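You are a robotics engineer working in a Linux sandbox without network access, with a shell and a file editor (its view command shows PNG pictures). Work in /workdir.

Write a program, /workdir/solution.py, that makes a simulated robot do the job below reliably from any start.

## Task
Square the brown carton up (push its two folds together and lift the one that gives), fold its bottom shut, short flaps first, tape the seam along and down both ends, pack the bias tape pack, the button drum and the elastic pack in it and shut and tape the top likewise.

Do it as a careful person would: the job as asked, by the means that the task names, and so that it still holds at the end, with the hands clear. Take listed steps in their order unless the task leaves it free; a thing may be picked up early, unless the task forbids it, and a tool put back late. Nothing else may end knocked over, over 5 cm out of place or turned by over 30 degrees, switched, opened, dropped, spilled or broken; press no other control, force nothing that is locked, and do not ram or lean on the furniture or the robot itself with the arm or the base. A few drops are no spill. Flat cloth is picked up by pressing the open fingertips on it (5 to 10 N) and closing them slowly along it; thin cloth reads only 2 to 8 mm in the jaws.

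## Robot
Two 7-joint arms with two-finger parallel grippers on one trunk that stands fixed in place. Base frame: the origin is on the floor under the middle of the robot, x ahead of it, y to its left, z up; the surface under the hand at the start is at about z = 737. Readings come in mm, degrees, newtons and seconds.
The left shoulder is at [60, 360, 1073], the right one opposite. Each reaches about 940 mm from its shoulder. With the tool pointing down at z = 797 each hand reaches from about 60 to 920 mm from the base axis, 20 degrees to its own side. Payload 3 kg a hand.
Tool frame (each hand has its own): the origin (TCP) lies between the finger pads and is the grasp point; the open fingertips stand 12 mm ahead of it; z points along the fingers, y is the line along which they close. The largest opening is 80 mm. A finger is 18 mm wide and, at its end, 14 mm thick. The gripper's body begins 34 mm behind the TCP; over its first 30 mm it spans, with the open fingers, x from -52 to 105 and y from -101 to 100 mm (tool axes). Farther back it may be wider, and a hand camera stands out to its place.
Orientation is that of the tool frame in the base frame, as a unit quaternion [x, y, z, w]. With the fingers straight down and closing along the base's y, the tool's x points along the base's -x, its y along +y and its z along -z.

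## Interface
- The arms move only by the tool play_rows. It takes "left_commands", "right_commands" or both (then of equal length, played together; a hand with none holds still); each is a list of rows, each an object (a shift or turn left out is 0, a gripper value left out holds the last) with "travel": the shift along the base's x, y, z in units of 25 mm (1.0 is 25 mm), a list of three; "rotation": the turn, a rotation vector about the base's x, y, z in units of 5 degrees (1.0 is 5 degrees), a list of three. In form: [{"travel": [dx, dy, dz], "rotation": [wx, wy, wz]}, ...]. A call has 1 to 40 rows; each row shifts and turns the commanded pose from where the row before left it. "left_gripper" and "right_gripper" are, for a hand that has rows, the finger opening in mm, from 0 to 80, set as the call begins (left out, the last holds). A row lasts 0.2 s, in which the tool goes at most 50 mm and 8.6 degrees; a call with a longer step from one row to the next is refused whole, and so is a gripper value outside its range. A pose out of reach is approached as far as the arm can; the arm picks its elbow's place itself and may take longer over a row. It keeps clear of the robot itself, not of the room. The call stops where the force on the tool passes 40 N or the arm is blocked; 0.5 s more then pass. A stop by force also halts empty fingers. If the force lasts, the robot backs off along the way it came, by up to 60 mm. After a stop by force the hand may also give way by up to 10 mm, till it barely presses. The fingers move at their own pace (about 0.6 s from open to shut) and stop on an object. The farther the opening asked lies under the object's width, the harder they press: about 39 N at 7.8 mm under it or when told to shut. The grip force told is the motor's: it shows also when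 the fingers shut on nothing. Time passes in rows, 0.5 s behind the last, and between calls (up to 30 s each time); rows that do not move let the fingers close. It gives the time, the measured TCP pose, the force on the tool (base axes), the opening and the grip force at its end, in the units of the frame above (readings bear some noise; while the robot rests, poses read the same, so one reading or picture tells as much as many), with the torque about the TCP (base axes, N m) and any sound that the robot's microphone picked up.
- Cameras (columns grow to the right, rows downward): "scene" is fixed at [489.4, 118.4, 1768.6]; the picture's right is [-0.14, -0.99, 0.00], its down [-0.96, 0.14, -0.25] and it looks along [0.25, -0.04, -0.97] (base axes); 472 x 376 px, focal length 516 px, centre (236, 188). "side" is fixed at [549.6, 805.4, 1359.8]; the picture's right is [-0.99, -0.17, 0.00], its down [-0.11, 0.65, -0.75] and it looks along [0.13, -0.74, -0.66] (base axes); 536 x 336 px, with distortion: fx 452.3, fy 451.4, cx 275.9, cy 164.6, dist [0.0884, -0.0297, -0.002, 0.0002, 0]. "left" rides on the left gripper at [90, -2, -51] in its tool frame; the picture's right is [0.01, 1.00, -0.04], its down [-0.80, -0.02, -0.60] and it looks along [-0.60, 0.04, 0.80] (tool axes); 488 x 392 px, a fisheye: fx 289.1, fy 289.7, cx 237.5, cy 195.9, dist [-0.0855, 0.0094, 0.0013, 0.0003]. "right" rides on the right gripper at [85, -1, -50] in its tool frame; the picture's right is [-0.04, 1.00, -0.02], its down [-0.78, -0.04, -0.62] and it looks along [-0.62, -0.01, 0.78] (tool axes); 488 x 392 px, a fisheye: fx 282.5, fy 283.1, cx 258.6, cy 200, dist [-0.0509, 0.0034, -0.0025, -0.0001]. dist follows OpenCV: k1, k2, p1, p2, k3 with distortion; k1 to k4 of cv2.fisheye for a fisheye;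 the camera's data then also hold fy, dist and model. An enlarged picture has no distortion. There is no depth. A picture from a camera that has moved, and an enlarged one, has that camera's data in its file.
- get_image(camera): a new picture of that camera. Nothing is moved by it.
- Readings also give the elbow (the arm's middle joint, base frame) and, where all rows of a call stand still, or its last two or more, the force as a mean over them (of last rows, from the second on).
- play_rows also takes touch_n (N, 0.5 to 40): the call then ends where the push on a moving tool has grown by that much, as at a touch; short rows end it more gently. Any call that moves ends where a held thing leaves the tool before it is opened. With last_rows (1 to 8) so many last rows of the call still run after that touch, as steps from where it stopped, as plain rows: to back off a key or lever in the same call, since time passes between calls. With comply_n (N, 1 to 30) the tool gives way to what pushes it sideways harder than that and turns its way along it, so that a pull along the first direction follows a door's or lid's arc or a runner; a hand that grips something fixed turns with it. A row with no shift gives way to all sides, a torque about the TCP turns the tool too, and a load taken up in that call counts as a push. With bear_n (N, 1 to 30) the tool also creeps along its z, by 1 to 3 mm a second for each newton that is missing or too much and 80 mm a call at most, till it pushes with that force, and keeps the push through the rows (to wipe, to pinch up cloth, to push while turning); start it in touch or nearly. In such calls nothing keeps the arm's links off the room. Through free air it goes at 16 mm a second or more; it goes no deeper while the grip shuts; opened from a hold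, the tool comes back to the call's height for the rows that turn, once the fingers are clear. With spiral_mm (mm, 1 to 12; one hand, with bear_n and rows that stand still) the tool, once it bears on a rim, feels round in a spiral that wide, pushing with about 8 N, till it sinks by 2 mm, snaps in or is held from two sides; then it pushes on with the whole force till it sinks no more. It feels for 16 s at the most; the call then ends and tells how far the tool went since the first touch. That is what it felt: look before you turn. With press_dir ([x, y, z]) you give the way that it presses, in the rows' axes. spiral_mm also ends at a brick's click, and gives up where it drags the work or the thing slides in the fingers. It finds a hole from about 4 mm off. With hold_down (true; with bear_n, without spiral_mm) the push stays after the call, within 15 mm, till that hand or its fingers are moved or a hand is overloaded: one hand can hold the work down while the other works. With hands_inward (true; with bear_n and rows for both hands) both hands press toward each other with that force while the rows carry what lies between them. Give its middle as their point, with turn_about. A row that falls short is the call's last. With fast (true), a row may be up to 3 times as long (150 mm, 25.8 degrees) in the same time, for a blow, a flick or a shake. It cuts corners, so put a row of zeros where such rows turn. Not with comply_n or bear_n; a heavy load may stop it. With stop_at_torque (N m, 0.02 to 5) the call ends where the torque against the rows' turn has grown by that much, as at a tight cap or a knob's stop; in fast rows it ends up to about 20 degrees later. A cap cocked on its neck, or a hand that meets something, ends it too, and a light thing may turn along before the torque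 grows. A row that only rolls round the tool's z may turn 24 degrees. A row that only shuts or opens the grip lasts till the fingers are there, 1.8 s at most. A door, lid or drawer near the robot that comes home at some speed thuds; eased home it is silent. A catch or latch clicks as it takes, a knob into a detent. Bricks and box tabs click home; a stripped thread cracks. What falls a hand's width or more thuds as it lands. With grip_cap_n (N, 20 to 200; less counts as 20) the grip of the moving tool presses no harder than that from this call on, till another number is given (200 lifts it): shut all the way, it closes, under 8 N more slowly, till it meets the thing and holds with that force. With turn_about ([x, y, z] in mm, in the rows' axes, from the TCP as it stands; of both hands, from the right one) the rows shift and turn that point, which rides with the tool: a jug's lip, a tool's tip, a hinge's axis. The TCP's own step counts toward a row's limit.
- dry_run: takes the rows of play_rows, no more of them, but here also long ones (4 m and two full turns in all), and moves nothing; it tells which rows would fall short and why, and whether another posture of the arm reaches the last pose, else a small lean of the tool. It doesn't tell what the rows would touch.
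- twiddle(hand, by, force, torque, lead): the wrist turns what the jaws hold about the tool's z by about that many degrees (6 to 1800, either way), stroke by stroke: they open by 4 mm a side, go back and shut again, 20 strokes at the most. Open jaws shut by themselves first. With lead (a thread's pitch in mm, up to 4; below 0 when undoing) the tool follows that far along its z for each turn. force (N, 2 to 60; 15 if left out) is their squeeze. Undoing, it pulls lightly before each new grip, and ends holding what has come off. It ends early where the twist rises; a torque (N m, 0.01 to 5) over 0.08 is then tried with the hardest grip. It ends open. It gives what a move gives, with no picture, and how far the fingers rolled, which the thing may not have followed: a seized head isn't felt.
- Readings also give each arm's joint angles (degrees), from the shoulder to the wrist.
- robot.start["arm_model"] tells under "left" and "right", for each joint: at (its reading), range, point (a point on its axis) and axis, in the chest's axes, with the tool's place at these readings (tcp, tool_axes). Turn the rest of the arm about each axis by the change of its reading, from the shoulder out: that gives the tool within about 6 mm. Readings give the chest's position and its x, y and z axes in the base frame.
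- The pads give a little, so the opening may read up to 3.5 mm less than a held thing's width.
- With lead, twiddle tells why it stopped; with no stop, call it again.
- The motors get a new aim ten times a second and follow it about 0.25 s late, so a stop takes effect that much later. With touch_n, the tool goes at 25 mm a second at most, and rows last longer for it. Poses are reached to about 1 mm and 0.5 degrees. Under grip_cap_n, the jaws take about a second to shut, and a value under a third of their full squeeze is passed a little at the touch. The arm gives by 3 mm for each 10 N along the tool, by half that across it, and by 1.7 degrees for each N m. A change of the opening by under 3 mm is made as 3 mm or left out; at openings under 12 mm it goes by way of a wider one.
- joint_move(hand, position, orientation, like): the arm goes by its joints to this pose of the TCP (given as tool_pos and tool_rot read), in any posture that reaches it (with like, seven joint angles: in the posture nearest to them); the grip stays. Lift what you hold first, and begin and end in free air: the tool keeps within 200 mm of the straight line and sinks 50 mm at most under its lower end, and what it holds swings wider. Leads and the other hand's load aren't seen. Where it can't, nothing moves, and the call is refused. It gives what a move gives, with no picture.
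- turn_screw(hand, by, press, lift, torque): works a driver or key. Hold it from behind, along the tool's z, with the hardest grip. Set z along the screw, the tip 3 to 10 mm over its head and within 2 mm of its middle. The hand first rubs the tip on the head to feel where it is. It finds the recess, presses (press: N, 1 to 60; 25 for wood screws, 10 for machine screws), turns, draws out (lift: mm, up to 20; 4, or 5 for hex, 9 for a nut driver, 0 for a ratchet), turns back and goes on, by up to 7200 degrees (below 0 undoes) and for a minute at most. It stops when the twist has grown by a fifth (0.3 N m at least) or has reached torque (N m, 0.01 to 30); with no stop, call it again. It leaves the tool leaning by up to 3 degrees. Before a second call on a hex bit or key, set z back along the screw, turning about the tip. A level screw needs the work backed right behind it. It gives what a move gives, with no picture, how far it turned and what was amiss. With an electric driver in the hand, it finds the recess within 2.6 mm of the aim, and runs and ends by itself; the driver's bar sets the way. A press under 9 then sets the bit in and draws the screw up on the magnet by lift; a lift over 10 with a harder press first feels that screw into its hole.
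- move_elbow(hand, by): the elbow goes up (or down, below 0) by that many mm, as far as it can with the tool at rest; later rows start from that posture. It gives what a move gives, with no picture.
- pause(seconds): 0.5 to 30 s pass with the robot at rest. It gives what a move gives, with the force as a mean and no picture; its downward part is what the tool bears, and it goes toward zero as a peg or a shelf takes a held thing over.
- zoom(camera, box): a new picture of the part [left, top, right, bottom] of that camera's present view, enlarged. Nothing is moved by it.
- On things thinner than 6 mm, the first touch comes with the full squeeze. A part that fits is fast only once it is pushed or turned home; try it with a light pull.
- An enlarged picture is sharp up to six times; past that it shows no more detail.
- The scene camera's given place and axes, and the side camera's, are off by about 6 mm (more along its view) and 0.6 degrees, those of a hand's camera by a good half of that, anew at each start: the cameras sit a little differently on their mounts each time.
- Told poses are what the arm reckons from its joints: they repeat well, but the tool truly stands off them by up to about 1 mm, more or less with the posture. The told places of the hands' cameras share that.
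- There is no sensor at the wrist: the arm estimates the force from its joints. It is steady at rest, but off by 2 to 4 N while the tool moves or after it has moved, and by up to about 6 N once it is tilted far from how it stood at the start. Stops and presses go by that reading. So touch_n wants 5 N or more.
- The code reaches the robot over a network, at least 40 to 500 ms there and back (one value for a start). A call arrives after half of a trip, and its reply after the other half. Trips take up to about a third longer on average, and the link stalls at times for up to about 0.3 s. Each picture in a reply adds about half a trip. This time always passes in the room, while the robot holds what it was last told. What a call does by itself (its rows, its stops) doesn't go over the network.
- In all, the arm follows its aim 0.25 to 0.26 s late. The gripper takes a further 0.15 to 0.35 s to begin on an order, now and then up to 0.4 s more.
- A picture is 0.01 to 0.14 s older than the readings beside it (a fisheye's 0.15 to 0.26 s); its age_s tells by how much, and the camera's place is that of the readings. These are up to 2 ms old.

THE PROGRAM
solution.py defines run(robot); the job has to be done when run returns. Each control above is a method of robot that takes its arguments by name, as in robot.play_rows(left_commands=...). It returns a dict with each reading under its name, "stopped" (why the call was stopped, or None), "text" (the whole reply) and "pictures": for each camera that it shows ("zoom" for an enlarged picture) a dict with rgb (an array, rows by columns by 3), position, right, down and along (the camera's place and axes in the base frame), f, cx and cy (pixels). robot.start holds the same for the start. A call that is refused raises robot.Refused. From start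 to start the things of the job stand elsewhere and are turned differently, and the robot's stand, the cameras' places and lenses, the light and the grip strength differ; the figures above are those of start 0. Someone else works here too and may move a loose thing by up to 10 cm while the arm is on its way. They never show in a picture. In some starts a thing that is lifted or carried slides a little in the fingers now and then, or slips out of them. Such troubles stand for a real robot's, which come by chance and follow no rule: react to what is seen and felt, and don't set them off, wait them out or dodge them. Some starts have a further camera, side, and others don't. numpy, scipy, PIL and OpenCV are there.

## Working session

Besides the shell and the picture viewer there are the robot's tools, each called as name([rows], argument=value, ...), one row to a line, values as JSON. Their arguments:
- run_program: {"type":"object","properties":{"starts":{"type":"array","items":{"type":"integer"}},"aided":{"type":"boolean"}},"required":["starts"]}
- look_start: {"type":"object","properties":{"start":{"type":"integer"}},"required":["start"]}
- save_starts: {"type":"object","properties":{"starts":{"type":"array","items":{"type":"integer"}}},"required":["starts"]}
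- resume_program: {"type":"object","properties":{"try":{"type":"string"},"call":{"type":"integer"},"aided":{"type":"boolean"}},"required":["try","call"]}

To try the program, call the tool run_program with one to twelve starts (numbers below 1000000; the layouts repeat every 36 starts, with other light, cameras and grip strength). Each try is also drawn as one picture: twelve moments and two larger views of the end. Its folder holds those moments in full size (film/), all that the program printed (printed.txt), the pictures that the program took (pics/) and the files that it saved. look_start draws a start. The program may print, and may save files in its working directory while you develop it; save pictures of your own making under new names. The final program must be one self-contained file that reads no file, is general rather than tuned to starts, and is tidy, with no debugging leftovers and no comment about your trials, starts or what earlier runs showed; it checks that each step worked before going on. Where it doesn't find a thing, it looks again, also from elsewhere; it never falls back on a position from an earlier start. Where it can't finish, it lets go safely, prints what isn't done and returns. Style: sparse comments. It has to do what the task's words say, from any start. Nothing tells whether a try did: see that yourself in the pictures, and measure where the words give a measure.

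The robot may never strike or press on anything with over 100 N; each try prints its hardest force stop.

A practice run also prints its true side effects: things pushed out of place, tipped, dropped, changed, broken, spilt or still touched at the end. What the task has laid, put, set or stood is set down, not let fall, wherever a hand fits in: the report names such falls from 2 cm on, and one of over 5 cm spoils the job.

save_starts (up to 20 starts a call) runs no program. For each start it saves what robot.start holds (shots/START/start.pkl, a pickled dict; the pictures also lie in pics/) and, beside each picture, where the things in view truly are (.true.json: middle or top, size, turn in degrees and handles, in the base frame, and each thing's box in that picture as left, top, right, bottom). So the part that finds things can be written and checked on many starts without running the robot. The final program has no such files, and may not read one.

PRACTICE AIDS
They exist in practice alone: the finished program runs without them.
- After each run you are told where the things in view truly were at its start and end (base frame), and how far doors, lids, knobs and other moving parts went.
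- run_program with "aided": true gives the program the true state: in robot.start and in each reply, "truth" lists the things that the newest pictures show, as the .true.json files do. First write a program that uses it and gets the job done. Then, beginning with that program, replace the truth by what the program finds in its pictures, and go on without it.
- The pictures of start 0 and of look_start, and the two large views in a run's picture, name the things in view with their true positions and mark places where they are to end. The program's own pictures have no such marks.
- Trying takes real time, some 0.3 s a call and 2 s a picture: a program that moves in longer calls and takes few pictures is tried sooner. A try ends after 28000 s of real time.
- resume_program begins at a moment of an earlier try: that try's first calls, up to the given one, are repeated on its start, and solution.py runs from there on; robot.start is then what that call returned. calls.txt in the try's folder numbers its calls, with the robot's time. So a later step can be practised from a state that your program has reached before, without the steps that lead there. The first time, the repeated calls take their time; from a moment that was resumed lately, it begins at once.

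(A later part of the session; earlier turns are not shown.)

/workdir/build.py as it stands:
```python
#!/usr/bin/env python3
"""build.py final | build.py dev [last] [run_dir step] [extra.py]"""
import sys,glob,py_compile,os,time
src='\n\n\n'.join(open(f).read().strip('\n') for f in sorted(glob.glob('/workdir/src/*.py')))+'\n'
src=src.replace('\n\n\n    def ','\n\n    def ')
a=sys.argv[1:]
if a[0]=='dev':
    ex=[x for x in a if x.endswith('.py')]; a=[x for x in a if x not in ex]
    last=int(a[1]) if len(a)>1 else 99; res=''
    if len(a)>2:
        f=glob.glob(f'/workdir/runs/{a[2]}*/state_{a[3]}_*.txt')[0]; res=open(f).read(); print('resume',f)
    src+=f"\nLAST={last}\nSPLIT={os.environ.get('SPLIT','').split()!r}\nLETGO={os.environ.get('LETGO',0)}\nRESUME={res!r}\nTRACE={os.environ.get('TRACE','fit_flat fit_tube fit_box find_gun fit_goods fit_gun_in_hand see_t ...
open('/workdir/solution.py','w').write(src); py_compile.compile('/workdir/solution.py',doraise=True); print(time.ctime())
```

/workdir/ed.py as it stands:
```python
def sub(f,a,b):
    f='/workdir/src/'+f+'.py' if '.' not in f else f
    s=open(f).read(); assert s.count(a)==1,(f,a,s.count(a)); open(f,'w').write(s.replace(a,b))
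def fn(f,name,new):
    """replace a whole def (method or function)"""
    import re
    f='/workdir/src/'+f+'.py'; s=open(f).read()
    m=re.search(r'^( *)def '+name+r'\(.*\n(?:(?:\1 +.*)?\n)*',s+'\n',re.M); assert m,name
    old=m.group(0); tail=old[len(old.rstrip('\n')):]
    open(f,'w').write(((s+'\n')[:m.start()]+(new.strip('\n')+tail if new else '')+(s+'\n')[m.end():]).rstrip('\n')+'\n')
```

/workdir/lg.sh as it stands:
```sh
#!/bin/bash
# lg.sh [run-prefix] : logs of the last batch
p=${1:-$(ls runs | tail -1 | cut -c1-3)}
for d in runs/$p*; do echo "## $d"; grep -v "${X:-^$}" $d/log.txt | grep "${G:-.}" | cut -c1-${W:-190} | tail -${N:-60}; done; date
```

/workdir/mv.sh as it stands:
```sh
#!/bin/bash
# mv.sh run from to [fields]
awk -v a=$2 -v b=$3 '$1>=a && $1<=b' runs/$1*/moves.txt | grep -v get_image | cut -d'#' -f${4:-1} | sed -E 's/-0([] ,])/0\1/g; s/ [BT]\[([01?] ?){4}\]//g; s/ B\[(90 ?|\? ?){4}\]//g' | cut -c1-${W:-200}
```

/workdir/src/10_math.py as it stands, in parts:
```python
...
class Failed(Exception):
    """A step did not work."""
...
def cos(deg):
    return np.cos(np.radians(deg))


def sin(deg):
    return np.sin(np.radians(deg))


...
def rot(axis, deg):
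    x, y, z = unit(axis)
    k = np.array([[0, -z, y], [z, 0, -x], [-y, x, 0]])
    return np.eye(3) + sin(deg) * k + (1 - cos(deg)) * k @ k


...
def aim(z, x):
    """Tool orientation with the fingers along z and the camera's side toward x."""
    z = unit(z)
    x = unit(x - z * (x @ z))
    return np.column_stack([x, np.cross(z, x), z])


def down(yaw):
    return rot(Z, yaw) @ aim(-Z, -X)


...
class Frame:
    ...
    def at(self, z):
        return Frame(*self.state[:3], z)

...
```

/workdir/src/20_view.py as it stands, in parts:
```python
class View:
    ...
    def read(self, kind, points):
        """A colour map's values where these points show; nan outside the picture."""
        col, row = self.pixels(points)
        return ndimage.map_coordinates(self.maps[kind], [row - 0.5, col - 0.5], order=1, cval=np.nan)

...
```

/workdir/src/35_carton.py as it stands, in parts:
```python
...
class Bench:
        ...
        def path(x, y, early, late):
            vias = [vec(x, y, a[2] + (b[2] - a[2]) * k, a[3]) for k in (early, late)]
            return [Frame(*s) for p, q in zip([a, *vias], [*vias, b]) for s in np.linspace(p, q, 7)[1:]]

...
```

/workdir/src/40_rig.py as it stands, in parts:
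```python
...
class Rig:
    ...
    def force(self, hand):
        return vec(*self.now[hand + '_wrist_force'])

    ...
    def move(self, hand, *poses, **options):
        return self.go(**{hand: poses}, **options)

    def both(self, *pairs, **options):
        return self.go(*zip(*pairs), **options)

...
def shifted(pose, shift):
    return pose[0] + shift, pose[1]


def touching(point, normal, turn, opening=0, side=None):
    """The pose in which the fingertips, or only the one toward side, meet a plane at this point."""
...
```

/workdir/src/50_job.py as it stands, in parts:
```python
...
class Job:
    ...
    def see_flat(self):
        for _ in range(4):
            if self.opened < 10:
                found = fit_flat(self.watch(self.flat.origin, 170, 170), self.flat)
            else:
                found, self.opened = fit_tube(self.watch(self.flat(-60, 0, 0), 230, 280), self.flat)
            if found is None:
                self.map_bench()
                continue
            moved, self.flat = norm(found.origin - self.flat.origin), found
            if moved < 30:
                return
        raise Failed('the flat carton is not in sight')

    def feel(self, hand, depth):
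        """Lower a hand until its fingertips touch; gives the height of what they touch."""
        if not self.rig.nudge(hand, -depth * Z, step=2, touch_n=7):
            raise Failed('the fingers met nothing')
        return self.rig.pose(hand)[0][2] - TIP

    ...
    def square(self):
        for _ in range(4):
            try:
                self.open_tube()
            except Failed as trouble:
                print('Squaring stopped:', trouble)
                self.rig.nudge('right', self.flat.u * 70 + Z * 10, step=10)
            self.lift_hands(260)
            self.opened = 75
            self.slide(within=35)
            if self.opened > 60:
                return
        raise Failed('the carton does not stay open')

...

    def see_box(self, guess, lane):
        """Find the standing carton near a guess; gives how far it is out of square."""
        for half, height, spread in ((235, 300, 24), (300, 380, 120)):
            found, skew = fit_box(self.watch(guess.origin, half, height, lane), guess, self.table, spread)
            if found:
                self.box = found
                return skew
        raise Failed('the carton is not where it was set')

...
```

```bash
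cd /workdir && ./mv.sh 068_start43 49 76 1 | cut -c1-150 | sed 's/B\[.*T\[[^]]*\]//;s/open_tube//'; N=4 ./lg.sh
```

```text
49  L 490,264,754 F0,1,0 w40 R 492,-152,862 F0,2,1 w80 W25 flat 492,65,738 y-90 t0  
50  L 490,264,754 F-1,2,0 w40 R 492,-92,848 F0,0,0 w80 W25 flat 492,65,738 y-90 t0  
51  L 490,264,754 F-1,2,0 w40 R 492,-92,809 F1,2,2 w80 W25 flat 492,65,738 y-90 t0  
52  L 490,264,754 F-1,2,0 w40 R 492,-78,809 F1,-1,2 w80 W25 flat 492,65,738 y-90 t0  
53  L 490,264,754 F-1,2,0 w40 R 492,-57,845 F1,1,-1 w80 W25 flat 492,70,738 y-90 t0  
54  L 490,264,754 F0,2,0 w40 R 492,-24,876 F0,-1,0 w80 W25 flat 492,70,738 y-90 t0  
55  L 490,262,758 F0,1,-1 w40 R 492,-25,876 F-1,2,-1 w80 W25 flat 492,70,738 y-90 t0  
56  L 490,263,758 F0,1,-1 w40 R 492,9,889 F2,0,0 w80 W25 flat 492,70,738 y-90 t0  
57  L 490,263,758 F0,1,0 w40 R 492,45,890 F0,1,1 w80 W25 flat 492,70,738 y-90 t0  
58  L 490,277,768 F0,0,-2 w40 R 492,45,890 F1,1,2 w80 W25 flat 492,70,738 y-90 t0  
59  L 490,283,828 F1,1,0 w40 R 492,45,890 F0,1,2 w80 W25 flat 492,70,738 y-90 t0  
60  L 489,373,968 F0,0,-2 w40 R 492,45,890 F-1,1,1 w80 W25 flat 492,70,738 y-90 t0  
61  L 489,373,968 F0,1,-1 w40 R 492,71,895 F1,0,1 w80 W25 flat 492,70,738 y-90 t0  
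62  L 489,373,968 F0,1,-1 w40 R 492,92,896 F0,1,-1 w80 W25 flat 492,70,738 y-90 t0  
63  L 489,373,968 F0,1,-1 w40 R 492,127,882 F-3,0,1 w80 W25 flat 492,70,738 y-90 t0  
64  L 489,373,968 F0,0,-1 w40 R 492,160,860 F1,2,0 w80 W25 flat 492,70,738 y-90 t0  
65  L 489,373,968 F0,0,-1 w40 R 492,127,882 F1,2,1 w80 W25 flat 492,70,738 y-90 t0  
66  L 489,373,968 F0,0,-1 w40 R 492,93,896 F-1,3,0 w80 W25 flat 492,70,738 y-90 t0  
67  L 490,373,968 F0,0,-1 w40 R 492,50,891 F0,2,0 w80 W25 flat 492,70,738 y-90 t0  
68  L 490,373,968 F0,1,-1 w40 R 492,20,900 F1,2,1 w80 W25 flat 492,70,738 y-90 t0  
69  L 489,373,968 F0,1,-1 w40 R 492,4,931 F1,2,-3 w80 W25 flat 492,70,738 y-90 t0  
70 lift_hands L 490,373,997 F0,1,-2 w40 R 492,4,997 F2,0,0 w80 W25 flat 492,70,738 y-90 t0  
71 watch L 491,354,1017 F1,1,-1 w40 R 492,-108,1018 F0,1,0 w80 W25 flat 492,70,738 y-90 t0  
75  L 490,275,848 F0,0,1 w40 R 494,-140,848 F2,2,2 w40 W25 flat 492,70,738 y-90 t0  
76  L 489,276,768 F-1,1,0 w40 R 494,-140,768 F2,0,0 w40 W25 flat 492,70,738 y-90 t0  
## runs/068_start43
[209 315s] >> open_tube stopped in row 4 (right hand): the force on the tool passed its limit at 40 N 
[209 315s] Squaring stopped: stopped in row 4 (right hand): the force on the tool passed its limit at 40 N (the readings are from after the stop); the commanded pose is now the measured one
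[216 328s]    fit_tube (492.4,89.7,270.7,736.7) 27.18 ~ W28 B[0 -0 0 0] T[0 -0 -0 0] flat 494,91,738 y-89 t0
[216 328s] FAILED 2 square the carton up Failed('the carton does not stay open') W28 B[0 -0 0 0] T[0 -0 -0 0] flat 494,91,738 y-89 t0 square:704
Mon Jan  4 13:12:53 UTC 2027
```

```bash
cd /workdir && cat > /tmp/e.py <<'E'
import sys,re; sys.path.insert(0,'/workdir')
from ed import *
fn('50_job','open_tube','''
    def open_tube(self):
        """Push the folds together, lift the one that gives, then bend the creases past square so that they stay."""
        rig, flat, shut = self.rig, self.flat, self.opened < 12
        stop, lever = down(flat.yaw), down(flat.yaw + 180)
        rig.both(*(((flat(-207, 0, w), stop), (flat(207, 0, w if shut else 170), lever)) for w in (170, 30)), opening=40, step=25, still=1)
        level = self.feel('left', 28)
        if abs(level - self.table) > 5.5:
            raise Failed('a finger came down on the carton')
        self.table = level
        self.flat = flat = flat.at(level)

        def arc(angle):
            return flat(44 + 150 * cos(angle), 0, 10 + 150 * sin(angle)), lever

        def hook(angle, press=-8, out=0):
            lean = np.interp(angle, (40, 70, 84, 104), (30, 22, 15, 2))
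            under = (80 * sin(lean) + press - 4) * np.tan(np.radians(np.clip(90 - angle, 0, lean)))
            tip = flat(35 + 150 * cos(angle) - under - 80 * cos(lean) + out, 0, 8 + 150 * sin(angle) - press)
            return touching(tip, Z, aim(-flat.u * sin(lean) - Z * cos(lean), -flat.v), 80, -flat.u)

        if shut:
            rig.both(((flat(-207, 0, 13.5), stop), (flat(207, 0, 14), lever)), step=5)
            rig.both(*(((flat(-u, 0, 13.5), stop), (flat(u, 0, w), lever)) for u, w in ((197, 14), (186, 17.5))), step=3)
            if (rig.force('right') - rig.force('left')) @ flat.u < 18:
                raise Failed('the folds are not between the fingers')
            rig.move('right', *((flat(184 - w * w / 300, 0, 17.5 + w), lever) for w in (4, 12, 20, 30, 40)), step=3)
            rig.move('left', (flat(-193, 0, 13.5), stop))
            rig.move('right', arc(20), arc(30), arc(45), step=8)
            rig.move('left', (flat(-194, 0, 15.5), rot(flat.v, -3) @ stop), (flat(-200, 0, 17), rot(flat.v, -25) @ stop), turn=2.5)
            rig.move('right', *map(arc, (60, 75, 60, 45, 35, 25)), shifted(arc(25), flat.u * 30), (flat(215, 0, 140), lever), step=10)
        else:
            rig.move('left', *((flat(u, 0, w), rot(flat.v, -25) @ stop) for u, w in ((-215, 30), (-215, 17), (-200, 17))), step=8)
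        rest = 24 if shut else self.opened
        rig.move('right', hook(rest, -60, 30), opening=80)
        rig.move('right', hook(rest, out=30), *map(hook, np.linspace(rest - 2, 55, 4)), step=9)
        rig.move('left', (flat(-199, 0, 21), rot(flat.v, -30) @ stop))
        rig.move('right', hook(70, -2), hook(84, 6), step=9)
        rig.move('left', *(shifted(rig.aims['left'], flat.u * u + Z * w) for u, w in ((-15, 10), (-20, 70), (-110, 210))), step=25)
        rig.move('right', *(hook(angle, 6) for angle in (94, 104, 118, 133, 118, 104, 86)), hook(76, out=5), hook(74, -50, 20), step=9)
''')
E
python3 /tmp/e.py; SPLIT=open_tube ./build.py dev 3 066_start43 2
```

```text
resume /workdir/runs/066_start43/state_2_24.txt
Mon Jan  4 13:13:14 2027
```

resume_program(try="066_start43", call=24, aided=true)

```text
start 43: the program ran to its end; ended at 263 s after 139 calls; force stops 4, the hardest at 48 N; side effects: none; picture: runs/069_start43/film.png
truly, at the start (base frame, mm): brown carton middle [715.0, 242.0, 738.0], turned -105.0 degrees; bias tape pack middle [730.0, -165.0, 763.0], turned 12.0 degrees; brown carton inside top [672.0, 253.0, 815.0], turned -105.0 degrees; button drum middle [716.0, -83.0, 763.0], turned -112.0 degrees; elastic pack middle [792.0, -106.0, 762.0], turned 138.0 degrees; brown carton left bottom flap middle [642.0, 297.0, 745.0], turned to 0.0 degrees (shut 90.0, open 0.0); brown carton front bottom flap middle [629.0, 264.0, 738.0], turned to 0.0 degrees (shut 90.0, open 0.0); brown carton back bottom flap middle [591.0, 120.0, 747.0], turned to 0.0 degrees (shut 90.0, open 0.0); order board middle [747.0, -138.0, 742.0], turned -112.0 degrees; brown carton left wall middle [724.0, 276.0, 745.0], turned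 to 2.0 degrees (shut 90.0, open 0.0); brown carton right bottom flap middle [586.0, 85.0, 741.0], turned to -0.0 degrees (shut 90.0, open 0.0); brown carton back wall middle [677.0, 97.0, 747.0], turned to 178.0 degrees (shut 90.0, open 0.0); small yellow t-shirt middle [775.0, -384.0, 789.0], its own corners (two of the hem, then the upper outer ends) [[777.0, -463.0, 759.0], [770.0, -391.0, 759.0], [874.0, -338.0, 759.0], [696.0, -437.0, 759.0]], the middle of its top edge [800.0, -301.0, 763.0], 21% lying open; brown carton right wall middle [668.0, 63.0, 741.0], turned to 2.0 degrees (shut 90.0, open 0.0); brown carton left top flap middle [806.0, 254.0, 745.0], turned to 0.0 degrees (shut 90.0, open 0.0)
truly, at the end (base frame, mm): brown carton middle [493.0, 163.0, 738.0], turned -90.0 degrees; bias tape pack middle [730.0, -165.0, 763.0], turned 12.0 degrees; brown carton inside top [448.0, 163.0, 815.0], turned -90.0 degrees; button drum middle [716.0, -83.0, 763.0], turned -112.0 degrees; elastic pack middle [792.0, -106.0, 762.0], turned 138.0 degrees; brown carton back wall middle [492.0, 25.0, 801.0], turned to 156.8 degrees (shut 90.0, open 0.0); brown carton right wall middle [492.0, -17.0, 768.0], turned to 23.2 degrees (shut 90.0, open 0.0); brown carton back bottom flap middle [403.0, 25.0, 801.0], turned to 0.1 degrees (shut 90.0, open 0.0); brown carton back top flap middle [581.0, 25.0, 801.0], turned to 0.1 degrees (shut 90.0, open 0.0); brown carton right bottom flap middle [407.0, -17.0, 768.0], turned to -0.1 degrees (shut 90.0, open 0.0); brown carton right top flap middle [577.0, -17.0, 768.0], turned to -0.1 degrees (shut 90.0, open 0.0); brown carton left wall middle [493.0, 204.0, 771.0], turned to 23.2 degrees (shut 90.0, open 0.0);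 brown carton left bottom flap middle [408.0, 205.0, 771.0], turned to -0.0 degrees (shut 90.0, open 0.0); brown carton left top flap middle [578.0, 204.0, 771.0], turned to 0.0 degrees (shut 90.0, open 0.0); brown carton front bottom flap middle [404.0, 163.0, 738.0], turned to 0.1 degrees (shut 90.0, open 0.0); brown carton front top flap middle [581.0, 162.0, 738.0], turned to 0.1 degrees (shut 90.0, open 0.0)
truly, parts that move: brown carton left bottom flap turns from 90 (shut) to 0 (open) degrees: 0 at the start, 0 to 0 on the way, -0 at the end; brown carton front bottom flap turns from 90 (shut) to 0 (open) degrees: 0 at the start, 0 to 0.3 on the way, 0.1 at the end; brown carton back bottom flap turns from 90 (shut) to 0 (open) degrees: 0 at the start, 0 to 0.1 on the way, 0.1 at the end; brown carton left wall turns from 90 (shut) to 0 (open) degrees: 2 at the start, 2 to 77.9 on the way, 23.2 at the end; brown carton right bottom flap turns from 90 (shut) to 0 (open) degrees: -0 at the start, -0.3 to -0 on the way, -0.1 at the end; brown carton back wall turns from 90 (shut) to 0 (open) degrees: 178 at the start, 102.1 to 178 on the way, 156.8 at the end; brown carton right wall turns from 90 (shut) to 0 (open) degrees: 2 at the start, 2 to 77.9 on the way, 23.2 at the end; brown carton left top flap turns from 90 (shut) to 0 (open) degrees: 0 at the start, 0 to 0 on the way, 0 at the end
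```

```bash
cd /workdir && ./mv.sh 069_start43 51 71 1 | cut -c1-150 | sed 's/B\[.*T\[[^]]*\]//;s/open_tube L [^ ]*//'; N=4 ./lg.sh
```

```text
51  F0,1,0 w40 R 493,-94,805 F1,0,3 w80 W25 flat 492,65,738 y-89 t0  
52  F0,1,0 w40 R 492,-66,800 F0,0,2 w80 W25 flat 492,65,738 y-89 t0  
53  F0,1,0 w40 R 492,-52,826 F2,0,-1 w80 W29 flat 492,68,740 y-89 t1  
54  F0,2,1 w40 R 492,-36,849 F-1,0,-2 w80 W38 flat 492,69,743 y-89 t2  
55  F0,2,2 w40 R 493,-16,869 F1,1,0 w80 W44 flat 492,68,749 y-89 t6  
56  F0,1,-1 w40 R 493,-16,870 F1,1,0 w80 W42 flat 492,69,750 y-89 t6  
57  F0,9,1 w40 R 495,15,890 F1,-12,9 w80 W54 flat 493,71,754 y-89 t8  
58  F0,6,2 w40 R 498,32,904 F0,-4,3 w80 W57 flat 496,76,759 y-89 t11 stopped in row 4 (right hand): the force on the tool passe
59 square L 493,270,759 F0,1,0 w40 R 498,-39,912 F0,1,-1 w80 W23 flat 495,75,738 y-89 t0  
60 lift_hands L 492,270,998 F1,1,0 w40 R 498,-39,995 F-1,2,0 w80 W23 flat 495,75,738 y-89 t0  
61 watch L 491,354,1017 F-1,0,0 w40 R 498,-39,995 F0,0,0 w80 W23 flat 495,75,738 y-89 t0  
62 watch L 491,353,1017 F-1,-1,0 w40 R 491,-107,1017 F1,1,-1 w80 W23 flat 495,75,738 y-89 t0  
66  F1,1,0 w40 R 495,-134,907 F0,1,1 w40 W23 flat 495,75,738 y-89 t0  
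67  F-1,1,1 w40 R 495,-134,907 F0,1,1 w40 W23 flat 495,75,738 y-89 t0  
68 feel L 492,280,749 F1,1,1 w40 R 495,-134,907 F0,1,1 w40 W23 flat 495,75,738 y-89 t0 stopped in row 12 (left hand): touch 
69  F0,1,-1 w40 R 495,-133,907 F1,1,0 w40 W23 flat 495,75,738 y-89 t0  
70  F0,0,0 w40 R 495,-134,907 F0,2,1 w40 W23 flat 495,75,738 y-89 t0  
71  F0,2,0 w40 R 495,-133,907 F0,2,2 w40 W23 flat 495,75,738 y-89 t0  
## runs/069_start43
[153 248s] >> open_tube stopped in row 4 (right hand): the force on the tool passed its limit at 47 N 
[153 248s] Squaring stopped: stopped in row 4 (right hand): the force on the tool passed its limit at 47 N (the readings are from after the stop); the commanded pose is now the measured one
[160 262s]    fit_tube (491.0,86.1,270.0,736.9) 22.49 ~ W23 B[-0 -0 0 0] T[0 -0 0 0] flat 493,88,738 y-90 t0
[160 262s] FAILED 2 square the carton up Failed('the carton does not stay open') W23 B[-0 -0 0 0] T[0 -0 0 0] flat 493,88,738 y-90 t0 square:704
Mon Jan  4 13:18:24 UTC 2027
```

```bash
cd /workdir && cat > /tmp/e.py <<'E'
import sys,re; sys.path.insert(0,'/workdir')
from ed import *
fn('50_job','open_tube','''
    def open_tube(self):
        """Push the folds together, lift the one that gives, then bend the creases past square so that they stay."""
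        rig, flat = self.rig, self.flat

        def stop(u, w, lean=0):
            return self.flat(-u, 0, w), rot(flat.v, -lean) @ down(flat.yaw)

        def pad(u, w, lean=10):
            turn = aim(-flat.u * sin(lean) - Z * cos(lean), -flat.v)
            return self.flat(u - 40 * cos(lean), 0, w + 40 * sin(lean)), turn

        def arc(angle):
            return pad(36 + 150 * cos(angle), 10 + 150 * sin(angle), 13)

        def on_top(angle, press=6):
            turn = pad(0, 0, np.interp(angle, (84, 104), (13, 2)))[1]
            return touching(self.flat(150 * cos(angle) - 46, 0, 8 + 150 * sin(angle) - press), Z, turn, 80, -flat.u)

        rig.both(*((stop(207, w), pad(200, w)) for w in (110, 30)), opening=(40, 80), step=25, still=1)
        level = self.feel('left', 28)
        if abs(level - self.table) > 5.5:
            raise Failed('a finger came down on the carton')
        self.table, self.flat = level, flat.at(level)
        rig.both((stop(207, 13.5), pad(200, 15.5)), step=5)
        rig.both((stop(197, 13.5), pad(190, 15.5)), (stop(186, 13.5), pad(179, 17.5)), step=3)
        if (rig.force('right') - rig.force('left')) @ flat.u < 18:
            raise Failed('the folds are not between the fingers')
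        rig.move('right', *(pad(176.5 - w * w / 300, 17.5 + w) for w in (4, 12, 20, 30, 40)), step=3)
        rig.move('left', stop(193, 13.5))
        rig.move('right', *map(arc, (20, 30, 45)), step=8)
        rig.move('left', stop(194, 15.5, 3), stop(200, 17, 25), turn=2.5)
        rig.move('right', arc(60), step=9)
        rig.move('left', stop(199, 21, 30))
        rig.move('right', arc(75), on_top(85), step=9)
        rig.move('left', stop(214, 31, 30), stop(219, 90, 30), stop(310, 230, 30), step=25)
        rig.move('right', *map(on_top, (94, 104, 118, 133, 118, 104, 86)), on_top(74, -8), on_top(68, -50), step=9)
''')
sub('50_job','        for _ in range(4):\n            try:\n                self.open_tube()','        for _ in range(1):\n            try:\n                self.open_tube()')
E
python3 /tmp/e.py; SPLIT=open_tube ./build.py dev 3 066_start43 2
```

```text
resume /workdir/runs/066_start43/state_2_24.txt
Mon Jan  4 13:18:55 2027
```

resume_program(try="066_start43", call=24, aided=true)

```text
start 43: the program ran to its end; ended at 71 s after 24 calls; force stops 1, the hardest at 42 N; side effects: none; picture: runs/070_start43/film.png
truly, at the start (base frame, mm): brown carton middle [715.0, 242.0, 738.0], turned -105.0 degrees; bias tape pack middle [730.0, -165.0, 763.0], turned 12.0 degrees; brown carton inside top [672.0, 253.0, 815.0], turned -105.0 degrees; button drum middle [716.0, -83.0, 763.0], turned -112.0 degrees; elastic pack middle [792.0, -106.0, 762.0], turned 138.0 degrees; brown carton left bottom flap middle [642.0, 297.0, 745.0], turned to 0.0 degrees (shut 90.0, open 0.0); brown carton front bottom flap middle [629.0, 264.0, 738.0], turned to 0.0 degrees (shut 90.0, open 0.0); brown carton back bottom flap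 middle [591.0, 120.0, 747.0], turned to 0.0 degrees (shut 90.0, open 0.0); order board middle [747.0, -138.0, 742.0], turned -112.0 degrees; brown carton left wall middle [724.0, 276.0, 745.0], turned to 2.0 degrees (shut 90.0, open 0.0); brown carton right bottom flap middle [586.0, 85.0, 741.0], turned to -0.0 degrees (shut 90.0, open 0.0); brown carton back wall middle [677.0, 97.0, 747.0], turned to 178.0 degrees (shut 90.0, open 0.0); small yellow t-shirt middle [775.0, -384.0, 789.0], its own corners (two of the hem, then the upper outer ends) [[777.0, -463.0, 759.0], [770.0, -391.0, 759.0], [874.0, -338.0, 759.0], [696.0, -437.0, 759.0]], the middle of its top edge [800.0, -301.0, 763.0], 21% lying open; brown carton right wall middle [668.0, 63.0, 741.0], turned to 2.0 degrees (shut 90.0, open 0.0); brown carton left top flap middle [806.0, 254.0, 745.0], turned to 0.0 degrees (shut 90.0, open 0.0)
truly, at the end (base frame, mm): brown carton middle [493.0, 149.0, 738.0], turned -89.0 degrees; bias tape pack middle [730.0, -165.0, 763.0], turned 12.0 degrees; brown carton inside top [448.0, 149.0, 815.0], turned -89.0 degrees; button drum middle [716.0, -83.0, 763.0], turned -112.0 degrees; elastic pack middle [792.0, -106.0, 762.0], turned 138.0 degrees; brown carton right wall middle [496.0, -36.0, 741.0], turned to 2.0 degrees (shut 90.0, open 0.0); brown carton back wall middle [496.0, -1.0, 747.0], turned to 178.0 degrees (shut 90.0, open 0.0); brown carton right bottom flap middle [411.0, -37.0, 741.0], turned to 0.0 degrees (shut 90.0, open 0.0); brown carton right top flap middle [581.0, -34.0, 741.0], turned to 0.1 degrees (shut 90.0, open 0.0); brown carton back bottom flap middle [407.0, -2.0, 747.0], turned to 0.3 degrees (shut 90.0, open 0.0); brown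 carton back top flap middle [584.0, 1.0, 747.0], turned to 0.3 degrees (shut 90.0, open 0.0); brown carton left wall middle [492.0, 184.0, 745.0], turned to 2.0 degrees (shut 90.0, open 0.0); brown carton left top flap middle [577.0, 186.0, 744.0], turned to 0.3 degrees (shut 90.0, open 0.0); brown carton left bottom flap middle [407.0, 183.0, 744.0], turned to 0.2 degrees (shut 90.0, open 0.0); brown carton front top flap middle [582.0, 151.0, 738.0], turned to 0.0 degrees (shut 90.0, open 0.0); brown carton front bottom flap middle [404.0, 148.0, 738.0], turned to 0.0 degrees (shut 90.0, open 0.0)
truly, parts that move: brown carton left bottom flap turns from 90 (shut) to 0 (open) degrees: 0 at the start, 0 to 0.2 on the way, 0.2 at the end; brown carton front bottom flap turns from 90 (shut) to 0 (open) degrees: 0 at the start, 0 to 0 on the way, 0 at the end; brown carton back bottom flap turns from 90 (shut) to 0 (open) degrees: 0 at the start, 0 to 0.3 on the way, 0.3 at the end; brown carton left wall turns from 90 (shut) to 0 (open) degrees: 2 at the start, 2 to 2 on the way, 2 at the end; brown carton right bottom flap turns from 90 (shut) to 0 (open) degrees: -0 at the start, -0 to -0 on the way, 0 at the end; brown carton back wall turns from 90 (shut) to 0 (open) degrees: 178 at the start, 178 to 178 on the way, 178 at the end; brown carton right wall turns from 90 (shut) to 0 (open) degrees: 2 at the start, 2 to 2 on the way, 2 at the end; brown carton left top flap turns from 90 (shut) to 0 (open) degrees: 0 at the start, 0 to 0.3 on the way, 0.3 at the end
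```

```bash
cd /workdir && ./mv.sh 070_start43 28 71 1 | cut -c1-150 | sed 's/B\[.*T\[[^]]*\]//;s/open_tube L [^ ]*//'; N=2 ./lg.sh
```

```text
28  F0,1,-2 w40 R 492,-97,759 F0,0,2 w80 W2 flat 493,63,738 y-89 t0  
29  F0,2,0 w40 R 492,-87,759 F1,0,0 w80 W2 flat 493,63,738 y-89 t0  
30  F-1,21,1 w40 R 493,-84,760 F2,-17,-2 w80 W2 flat 492,63,739 y-90 t0  
31  F0,22,0 w40 R 493,-84,764 F0,-20,0 w80 W2 flat 492,63,740 y-90 t1  
32  F0,23,0 w40 R 494,-83,772 F1,-20,-2 w80 W2 flat 493,64,742 y-89 t2  
33  F0,24,2 w40 R 493,-82,781 F0,-22,2 w80 W2 flat 492,64,745 y-90 t3  
34  F-1,25,2 w40 R 493,-81,790 F1,-24,0 w80 W2 flat 493,65,748 y-89 t5  
35  F-1,25,0 w40 R 494,-80,800 F2,-26,1 w80 W2 flat 493,65,751 y-89 t6  
36  F0,17,1 w40 R 494,-76,801 F0,-18,1 w80 W2 flat 493,69,751 y-89 t7  
37  F0,12,1 w40 R 493,-78,807 F1,-6,0 w80 W2 flat 493,68,752 y-89 t7  
38  F0,18,1 w40 R 494,-72,831 F1,-18,2 w80 W2 flat 493,71,759 y-89 t11  
39  F0,1,-1 w40 R 496,-56,864 F1,1,2 w80 W2 flat 494,74,738 y-89 t0 stopped in row 5 (right hand): the force on the tool passed
40 square L 489,269,750 F0,1,-1 w40 R 496,-125,875 F2,3,1 w80 W2 flat 494,74,738 y-89 t0  
41 lift_hands L 489,269,997 F-1,0,0 w40 R 496,-126,996 F-1,2,0 w80 W2 flat 494,74,738 y-89 t0  
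42 watch L 490,354,1017 F0,-1,0 w40 R 490,-106,1016 F0,1,1 w80 W2 flat 494,74,738 y-89 t0  
## runs/070_start43
[45 69s]    fit_tube (492.4,72.3,270.9,736.6) 2.27 ~ W2 B[0 0 0 0] T[0 0 0 0] flat 494,74,738 y-89 t0
[45 69s] FAILED 2 square the carton up Failed('the carton does not stay open') W2 B[0 0 0 0] T[0 0 0 0] flat 494,74,738 y-89 t0 square:704
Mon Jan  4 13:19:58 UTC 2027
```

```bash
cd /workdir && ./mv.sh 069_start43 29 47 1 | cut -c1-150 | sed 's/B\[.*T\[[^]]*\]//;s/open_tube L [^ ]*//'
```

```text
29  F1,1,-1 w40 R 493,-134,751 F0,-1,2 w40 W2 flat 493,63,738 y-89 t0  
30  F0,20,2 w40 R 493,-131,753 F-1,-19,1 w40 W2 flat 492,63,738 y-89 t0  
31  F0,21,2 w40 R 493,-130,757 F0,-21,-1 w40 W4 flat 492,64,738 y-89 t0  
32  F0,21,2 w40 R 493,-129,766 F-1,-22,2 w40 W7 flat 492,64,738 y-89 t0  
33  F0,21,2 w40 R 493,-128,774 F0,-21,0 w40 W10 flat 492,64,738 y-89 t0  
34  F0,22,2 w40 R 493,-126,785 F0,-20,2 w40 W15 flat 492,64,738 y-89 t0  
35  F0,22,2 w40 R 493,-124,795 F-1,-20,2 w40 W19 flat 493,63,738 y-89 t0  
36  F0,11,1 w40 R 493,-121,795 F1,-14,1 w40 W19 flat 492,66,738 y-89 t0  
37  F0,6,1 w40 R 493,-124,798 F1,-3,-1 w40 W16 flat 492,64,741 y-89 t2  
38  F0,8,0 w40 R 493,-113,822 F0,-5,0 w40 W27 flat 492,64,740 y-89 t1  
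39  F0,8,0 w40 R 493,-89,854 F0,-5,1 w40 W45 flat 492,63,738 y-89 t0  
40  F0,7,-2 w40 R 493,-89,854 F-1,-5,1 w40 W46 flat 493,63,739 y-89 t0  
41  F0,4,-1 w40 R 492,-88,853 F0,-4,-1 w40 W46 flat 492,66,742 y-89 t2  
42  F0,4,-1 w40 R 493,-56,878 F0,-4,2 w40 W62 flat 493,66,742 y-89 t2  
43  F0,3,-2 w40 R 492,-20,892 F0,-5,0 w40 W78 flat 493,65,743 y-89 t2  
44  F0,2,-1 w40 R 492,-56,877 F1,1,2 w40 W62 flat 491,65,743 y-90 t2  
45  F0,1,-1 w40 R 492,-87,854 F-1,2,0 w40 W46 flat 491,65,742 y-90 t2  
46  F0,1,-1 w40 R 493,-104,833 F0,1,2 w40 W37 flat 491,65,741 y-90 t2  
47  F0,0,0 w40 R 493,-117,811 F0,2,2 w40 W25 flat 492,65,738 y-89 t0  
```

```bash
cd /workdir && cat > /tmp/e.py <<'E'
import sys,re; sys.path.insert(0,'/workdir')
from ed import *
fn('50_job','open_tube','''
    def open_tube(self):
        """Push the folds together, lift the one that gives, then bend the creases past square so that they stay."""
        rig, flat = self.rig, self.flat

        def stop(u, w, lean=0):
            return self.flat(-u, 0, w), rot(flat.v, -lean) @ down(flat.yaw)

        def lever(u, w):
            return self.flat(u, 0, w), down(flat.yaw + 180)

        def arc(angle, out=0):
            return lever(44 + 150 * cos(angle) + out, 10 + 150 * sin(angle))

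        def hook(angle, press=-1, out=0):
            lean = np.interp(angle, (84, 104), (12, 2))
            tip = self.flat(150 * cos(angle) - 49 + out, 0, 8 + 150 * sin(angle) - press)
            return touching(tip, Z, aim(-flat.u * sin(lean) - Z * cos(lean), -flat.v), 80, -flat.u)

        rig.both(*((stop(207, w), lever(207, w)) for w in (110, 30)), opening=40, step=25, still=1)
        level = self.feel('left', 28)
        if abs(level - self.table) > 5.5:
            raise Failed('a finger came down on the carton')
        self.table, self.flat = level, flat.at(level)
        rig.both((stop(207, 13.5), lever(207, 14)), step=5)
        rig.both((stop(197, 13.5), lever(197, 14)), (stop(186, 13.5), lever(186, 17.5)), step=3)
        if (rig.force('right') - rig.force('left')) @ flat.u < 18:
            raise Failed('the folds are not between the fingers')
        rig.move('right', *(lever(184 - w * w / 300, 17.5 + w) for w in (4, 12, 20, 30, 40)), step=3)
        rig.move('left', stop(193, 13.5))
        rig.move('right', *map(arc, (20, 30, 45)), step=8)
        rig.move('left', stop(194, 15.5, 3), stop(200, 17, 25), turn=2.5)
        rig.move('right', *map(arc, (60, 75, 60, 45, 35, 25)), arc(25, 30), step=10)
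        rig.move('right', lever(215, 125), hook(19, -50, 16), opening=80)
        rig.move('right', hook(19, 0, 16), hook(19, 0, 1), *map(hook, (30, 42, 55)), step=8)
        rig.move('left', stop(199, 21, 30))
        rig.move('right', hook(70, 1), hook(84, 6), step=8)
        rig.move('left', stop(214, 31, 30), stop(219, 90, 30), stop(310, 230, 30), step=25)
        rig.move('right', *(hook(angle, 6) for angle in (94, 104, 118, 133, 118, 104, 86)), hook(74, -8), hook(68, -50), step=9)
''')
E
python3 /tmp/e.py; SPLIT=open_tube ./build.py dev 3 066_start43 2
```

```text
resume /workdir/runs/066_start43/state_2_24.txt
Mon Jan  4 13:20:27 2027
```

resume_program(try="066_start43", call=24, aided=true)

```text
start 43: the program ran to its end; ended at 110 s after 51 calls; force stops 0; side effects: none; picture: runs/071_start43/film.png
truly, at the start (base frame, mm): brown carton middle [715.0, 242.0, 738.0], turned -105.0 degrees; bias tape pack middle [730.0, -165.0, 763.0], turned 12.0 degrees; brown carton inside top [672.0, 253.0, 815.0], turned -105.0 degrees; button drum middle [716.0, -83.0, 763.0], turned -112.0 degrees; elastic pack middle [792.0, -106.0, 762.0], turned 138.0 degrees; brown carton left bottom flap middle [642.0, 297.0, 745.0], turned to 0.0 degrees (shut 90.0, open 0.0); brown carton front bottom flap middle [629.0, 264.0, 738.0], turned to 0.0 degrees (shut 90.0, open 0.0); brown carton back bottom flap middle [591.0, 120.0, 747.0], turned to 0.0 degrees (shut 90.0, open 0.0); order board middle [747.0, -138.0, 742.0], turned -112.0 degrees; brown carton left wall middle [724.0, 276.0, 745.0], turned to 2.0 degrees (shut 90.0, open 0.0); brown carton right bottom flap middle [586.0, 85.0, 741.0], turned to -0.0 degrees (shut 90.0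, open 0.0); brown carton back wall middle [677.0, 97.0, 747.0], turned to 178.0 degrees (shut 90.0, open 0.0); small yellow t-shirt middle [775.0, -384.0, 789.0], its own corners (two of the hem, then the upper outer ends) [[777.0, -463.0, 759.0], [770.0, -391.0, 759.0], [874.0, -338.0, 759.0], [696.0, -437.0, 759.0]], the middle of its top edge [800.0, -301.0, 763.0], 21% lying open; brown carton right wall middle [668.0, 63.0, 741.0], turned to 2.0 degrees (shut 90.0, open 0.0); brown carton left top flap middle [806.0, 254.0, 745.0], turned to 0.0 degrees (shut 90.0, open 0.0)
truly, at the end (base frame, mm): brown carton middle [492.0, 135.0, 738.0], turned -90.0 degrees; bias tape pack middle [730.0, -165.0, 763.0], turned 12.0 degrees; brown carton inside top [448.0, 135.0, 815.0], turned -90.0 degrees; button drum middle [716.0, -83.0, 763.0], turned -112.0 degrees; elastic pack middle [792.0, -106.0, 762.0], turned 138.0 degrees; brown carton right wall middle [493.0, 3.0, 812.0], turned to 73.8 degrees (shut 90.0, open 0.0); brown carton back wall middle [492.0, 94.0, 886.0], turned to 106.2 degrees (shut 90.0, open 0.0); brown carton left wall middle [492.0, 226.0, 813.0], turned to 73.8 degrees (shut 90.0, open 0.0); brown carton right bottom flap middle [408.0, 2.0, 811.0], turned to -0.0 degrees (shut 90.0, open 0.0); brown carton right top flap middle [578.0, 3.0, 811.0], turned to -0.0 degrees (shut 90.0, open 0.0); brown carton back bottom flap middle [404.0, 93.0, 886.0], turned to 0.0 degrees (shut 90.0, open 0.0); brown carton left top flap middle [577.0, 227.0, 813.0], turned to 0.0 degrees (shut 90.0, open 0.0); brown carton left bottom flap middle [407.0, 226.0, 813.0], turned to 0.0 degrees (shut 90.0, open 0.0); brown carton back top flap middle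 [581.0, 94.0, 886.0], turned to 0.0 degrees (shut 90.0, open 0.0); brown carton front top flap middle [581.0, 136.0, 738.0], turned to 0.0 degrees (shut 90.0, open 0.0); brown carton front bottom flap middle [403.0, 135.0, 738.0], turned to 0.0 degrees (shut 90.0, open 0.0)
truly, parts that move: brown carton left bottom flap turns from 90 (shut) to 0 (open) degrees: 0 at the start, 0 to 0 on the way, 0 at the end; brown carton front bottom flap turns from 90 (shut) to 0 (open) degrees: 0 at the start, 0 to 0 on the way, 0 at the end; brown carton back bottom flap turns from 90 (shut) to 0 (open) degrees: 0 at the start, 0 to 0 on the way, 0 at the end; brown carton left wall turns from 90 (shut) to 0 (open) degrees: 2 at the start, 2 to 133.6 on the way, 73.8 at the end; brown carton right bottom flap turns from 90 (shut) to 0 (open) degrees: -0 at the start, -0 to -0 on the way, -0 at the end; brown carton back wall turns from 90 (shut) to 0 (open) degrees: 178 at the start, 46.4 to 178 on the way, 106.2 at the end; brown carton right wall turns from 90 (shut) to 0 (open) degrees: 2 at the start, 2 to 133.6 on the way, 73.8 at the end; brown carton left top flap turns from 90 (shut) to 0 (open) degrees: 0 at the start, 0 to 0 on the way, 0 at the end
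```

```bash
cd /workdir && ./mv.sh 071_start43 50 71 1 | cut -c1-150 | sed 's/B\[.*T\[[^]]*\]//;s/open_tube L [^ ]*//'; N=2 ./lg.sh
```

```text
50  F0,1,-1 w40 R 492,-89,848 F0,0,1 w80 W25 flat 492,65,738 y-90 t0  
51  F0,0,-1 w40 R 492,-88,798 F0,1,3 w80 W20 flat 492,65,738 y-90 t0  
52  F0,0,-1 w40 R 492,-74,799 F1,-1,1 w80 W20 flat 492,67,738 y-90 t0  
53  F0,1,0 w40 R 492,-61,826 F0,-1,-1 w80 W29 flat 492,70,738 y-90 t0  
54  F-1,4,1 w40 R 492,-43,850 F-2,-3,-1 w80 W41 flat 492,70,738 y-90 t0  
55  F0,4,3 w40 R 492,-17,873 F0,-2,-1 w80 W55 flat 492,68,738 y-90 t0  
56  F0,2,1 w40 R 492,-17,873 F-1,0,0 w80 W56 flat 492,66,738 y-90 t0  
57  F0,4,1 w40 R 492,17,889 F1,-1,0 w80 W71 flat 492,65,738 y-90 t0  
58  F0,10,0 w40 R 493,51,896 F-2,-10,12 w80 W85 flat 493,64,738 y-90 t0  
59  F1,0,0 w40 R 493,53,897 F0,-3,7 w80 W86 flat 494,64,738 y-89 t0  
60  F1,0,-1 w40 R 493,53,896 F1,-3,7 w80 W86 flat 494,64,738 y-89 t0  
61  F0,0,-1 w40 R 493,53,896 F2,-2,6 w80 W86 flat 494,64,738 y-89 t0  
62  F0,0,-1 w40 R 492,79,900 F0,-1,5 w80 W92 flat 492,76,738 y-90 t0  
63  F0,0,-1 w40 R 492,104,900 F0,1,10 w80 W101 flat 492,76,738 y-90 t0  
64  F0,0,-1 w40 R 492,139,889 F1,3,11 w80 W115 flat 492,76,738 y-90 t0  
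65  F-1,0,-1 w40 R 492,169,862 F2,3,5 w80 W134 flat 492,66,738 y-90 t0  
66  F0,0,-1 w40 R 492,136,883 F1,4,2 w80 W120 flat 492,60,738 y-90 t0  
67  F0,0,-1 w40 R 492,102,898 F0,3,2 w80 W106 flat 492,60,738 y-90 t0  
68  F0,0,-1 w40 R 493,59,897 F0,3,7 w80 W90 flat 492,60,738 y-90 t0  
69  F0,0,-1 w40 R 492,28,902 F-1,3,0 w80 W78 flat 492,60,738 y-90 t0  
70  F0,0,-1 w40 R 492,12,939 F0,3,-1 w80 W74 flat 492,60,738 y-90 t0  
71 lift_hands L 489,374,997 F0,1,-1 w40 R 492,12,998 F0,2,0 w80 W74 flat 492,60,738 y-90 t0  
## runs/071_start43
[75 109s] done 2 square the carton up W74 B[0 -0 0 0] T[0 -0 0 0] flat 492,60,738 y-90 t0 
[75 109s] END real 115 s
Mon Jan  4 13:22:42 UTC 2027
```

```bash
cd /workdir && cat > /tmp/e.py <<'E'
import sys,re; sys.path.insert(0,'/workdir')
from ed import *
f='/workdir/src/50_job.py'; s=open(f).read()
a=s.index("        rig.both(*((stop(207, w), lever(207, w))"); b=s.index("    def see_box")
s=s[:a]+'''        shut = self.opened < 12
        rig.both(*((stop(207, w), lever(207, w if shut else 170)) for w in (170, 30)), opening=40, step=25, still=1)
        level = self.feel('left', 28)
        if abs(level - self.table) > 5.5:
            raise Failed('a finger came down on the carton')
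        self.table, self.flat = level, flat.at(level)
        if shut:
            rig.both((stop(207, 13.5), lever(207, 14)), step=5)
            rig.both((stop(197, 13.5), lever(197, 14)), (stop(186, 13.5), lever(186, 17.5)), step=3)
            if (rig.force('right') - rig.force('left')) @ flat.u < 18:
                raise Failed('the folds are not between the fingers')
            rig.move('right', *(lever(184 - w * w / 300, 17.5 + w) for w in (4, 12, 20, 30, 40)), step=3)
            rig.move('left', stop(193, 13.5))
            rig.move('right', *map(arc, (20, 30, 45)), step=8)
            rig.move('left', stop(194, 15.5, 3), stop(200, 17, 25), turn=2.5)
            rig.move('right', *map(arc, (60, 75, 60, 45, 35, 25)), arc(25, 30), lever(215, 125), step=10)
        else:
            rig.move('left', stop(215, 30, 25), stop(215, 17, 25), stop(200, 17, 25), step=8)
        low = 19 if shut else self.opened - 5
        rig.move('right', hook(low, -50, 16), opening=80)
        rig.move('right', hook(low, 0, 16), *map(hook, np.linspace(low, 55, 4)), step=8)
        rig.move('left', stop(199, 21, 30))
        rig.move('right', hook(70, 1), hook(84, 10), step=8)
        rig.move('left', stop(214, 31, 30), stop(219, 90, 30), stop(310, 230, 30), step=25)
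        rig.move('right', hook(94, 10), *(hook(angle, 8) for angle in (104, 118, 133, 118, 104, 86)), hook(74, -8), hook(68, -50), step=9)

'''+s[b:]
open(f,'w').write(s)
sub('50_job','        for _ in range(1):\n            try:\n                self.open_tube()','        for _ in range(4):\n            try:\n                self.open_tube()')
E
python3 /tmp/e.py; ./build.py dev
```

```text
Mon Jan  4 13:22:54 2027
```

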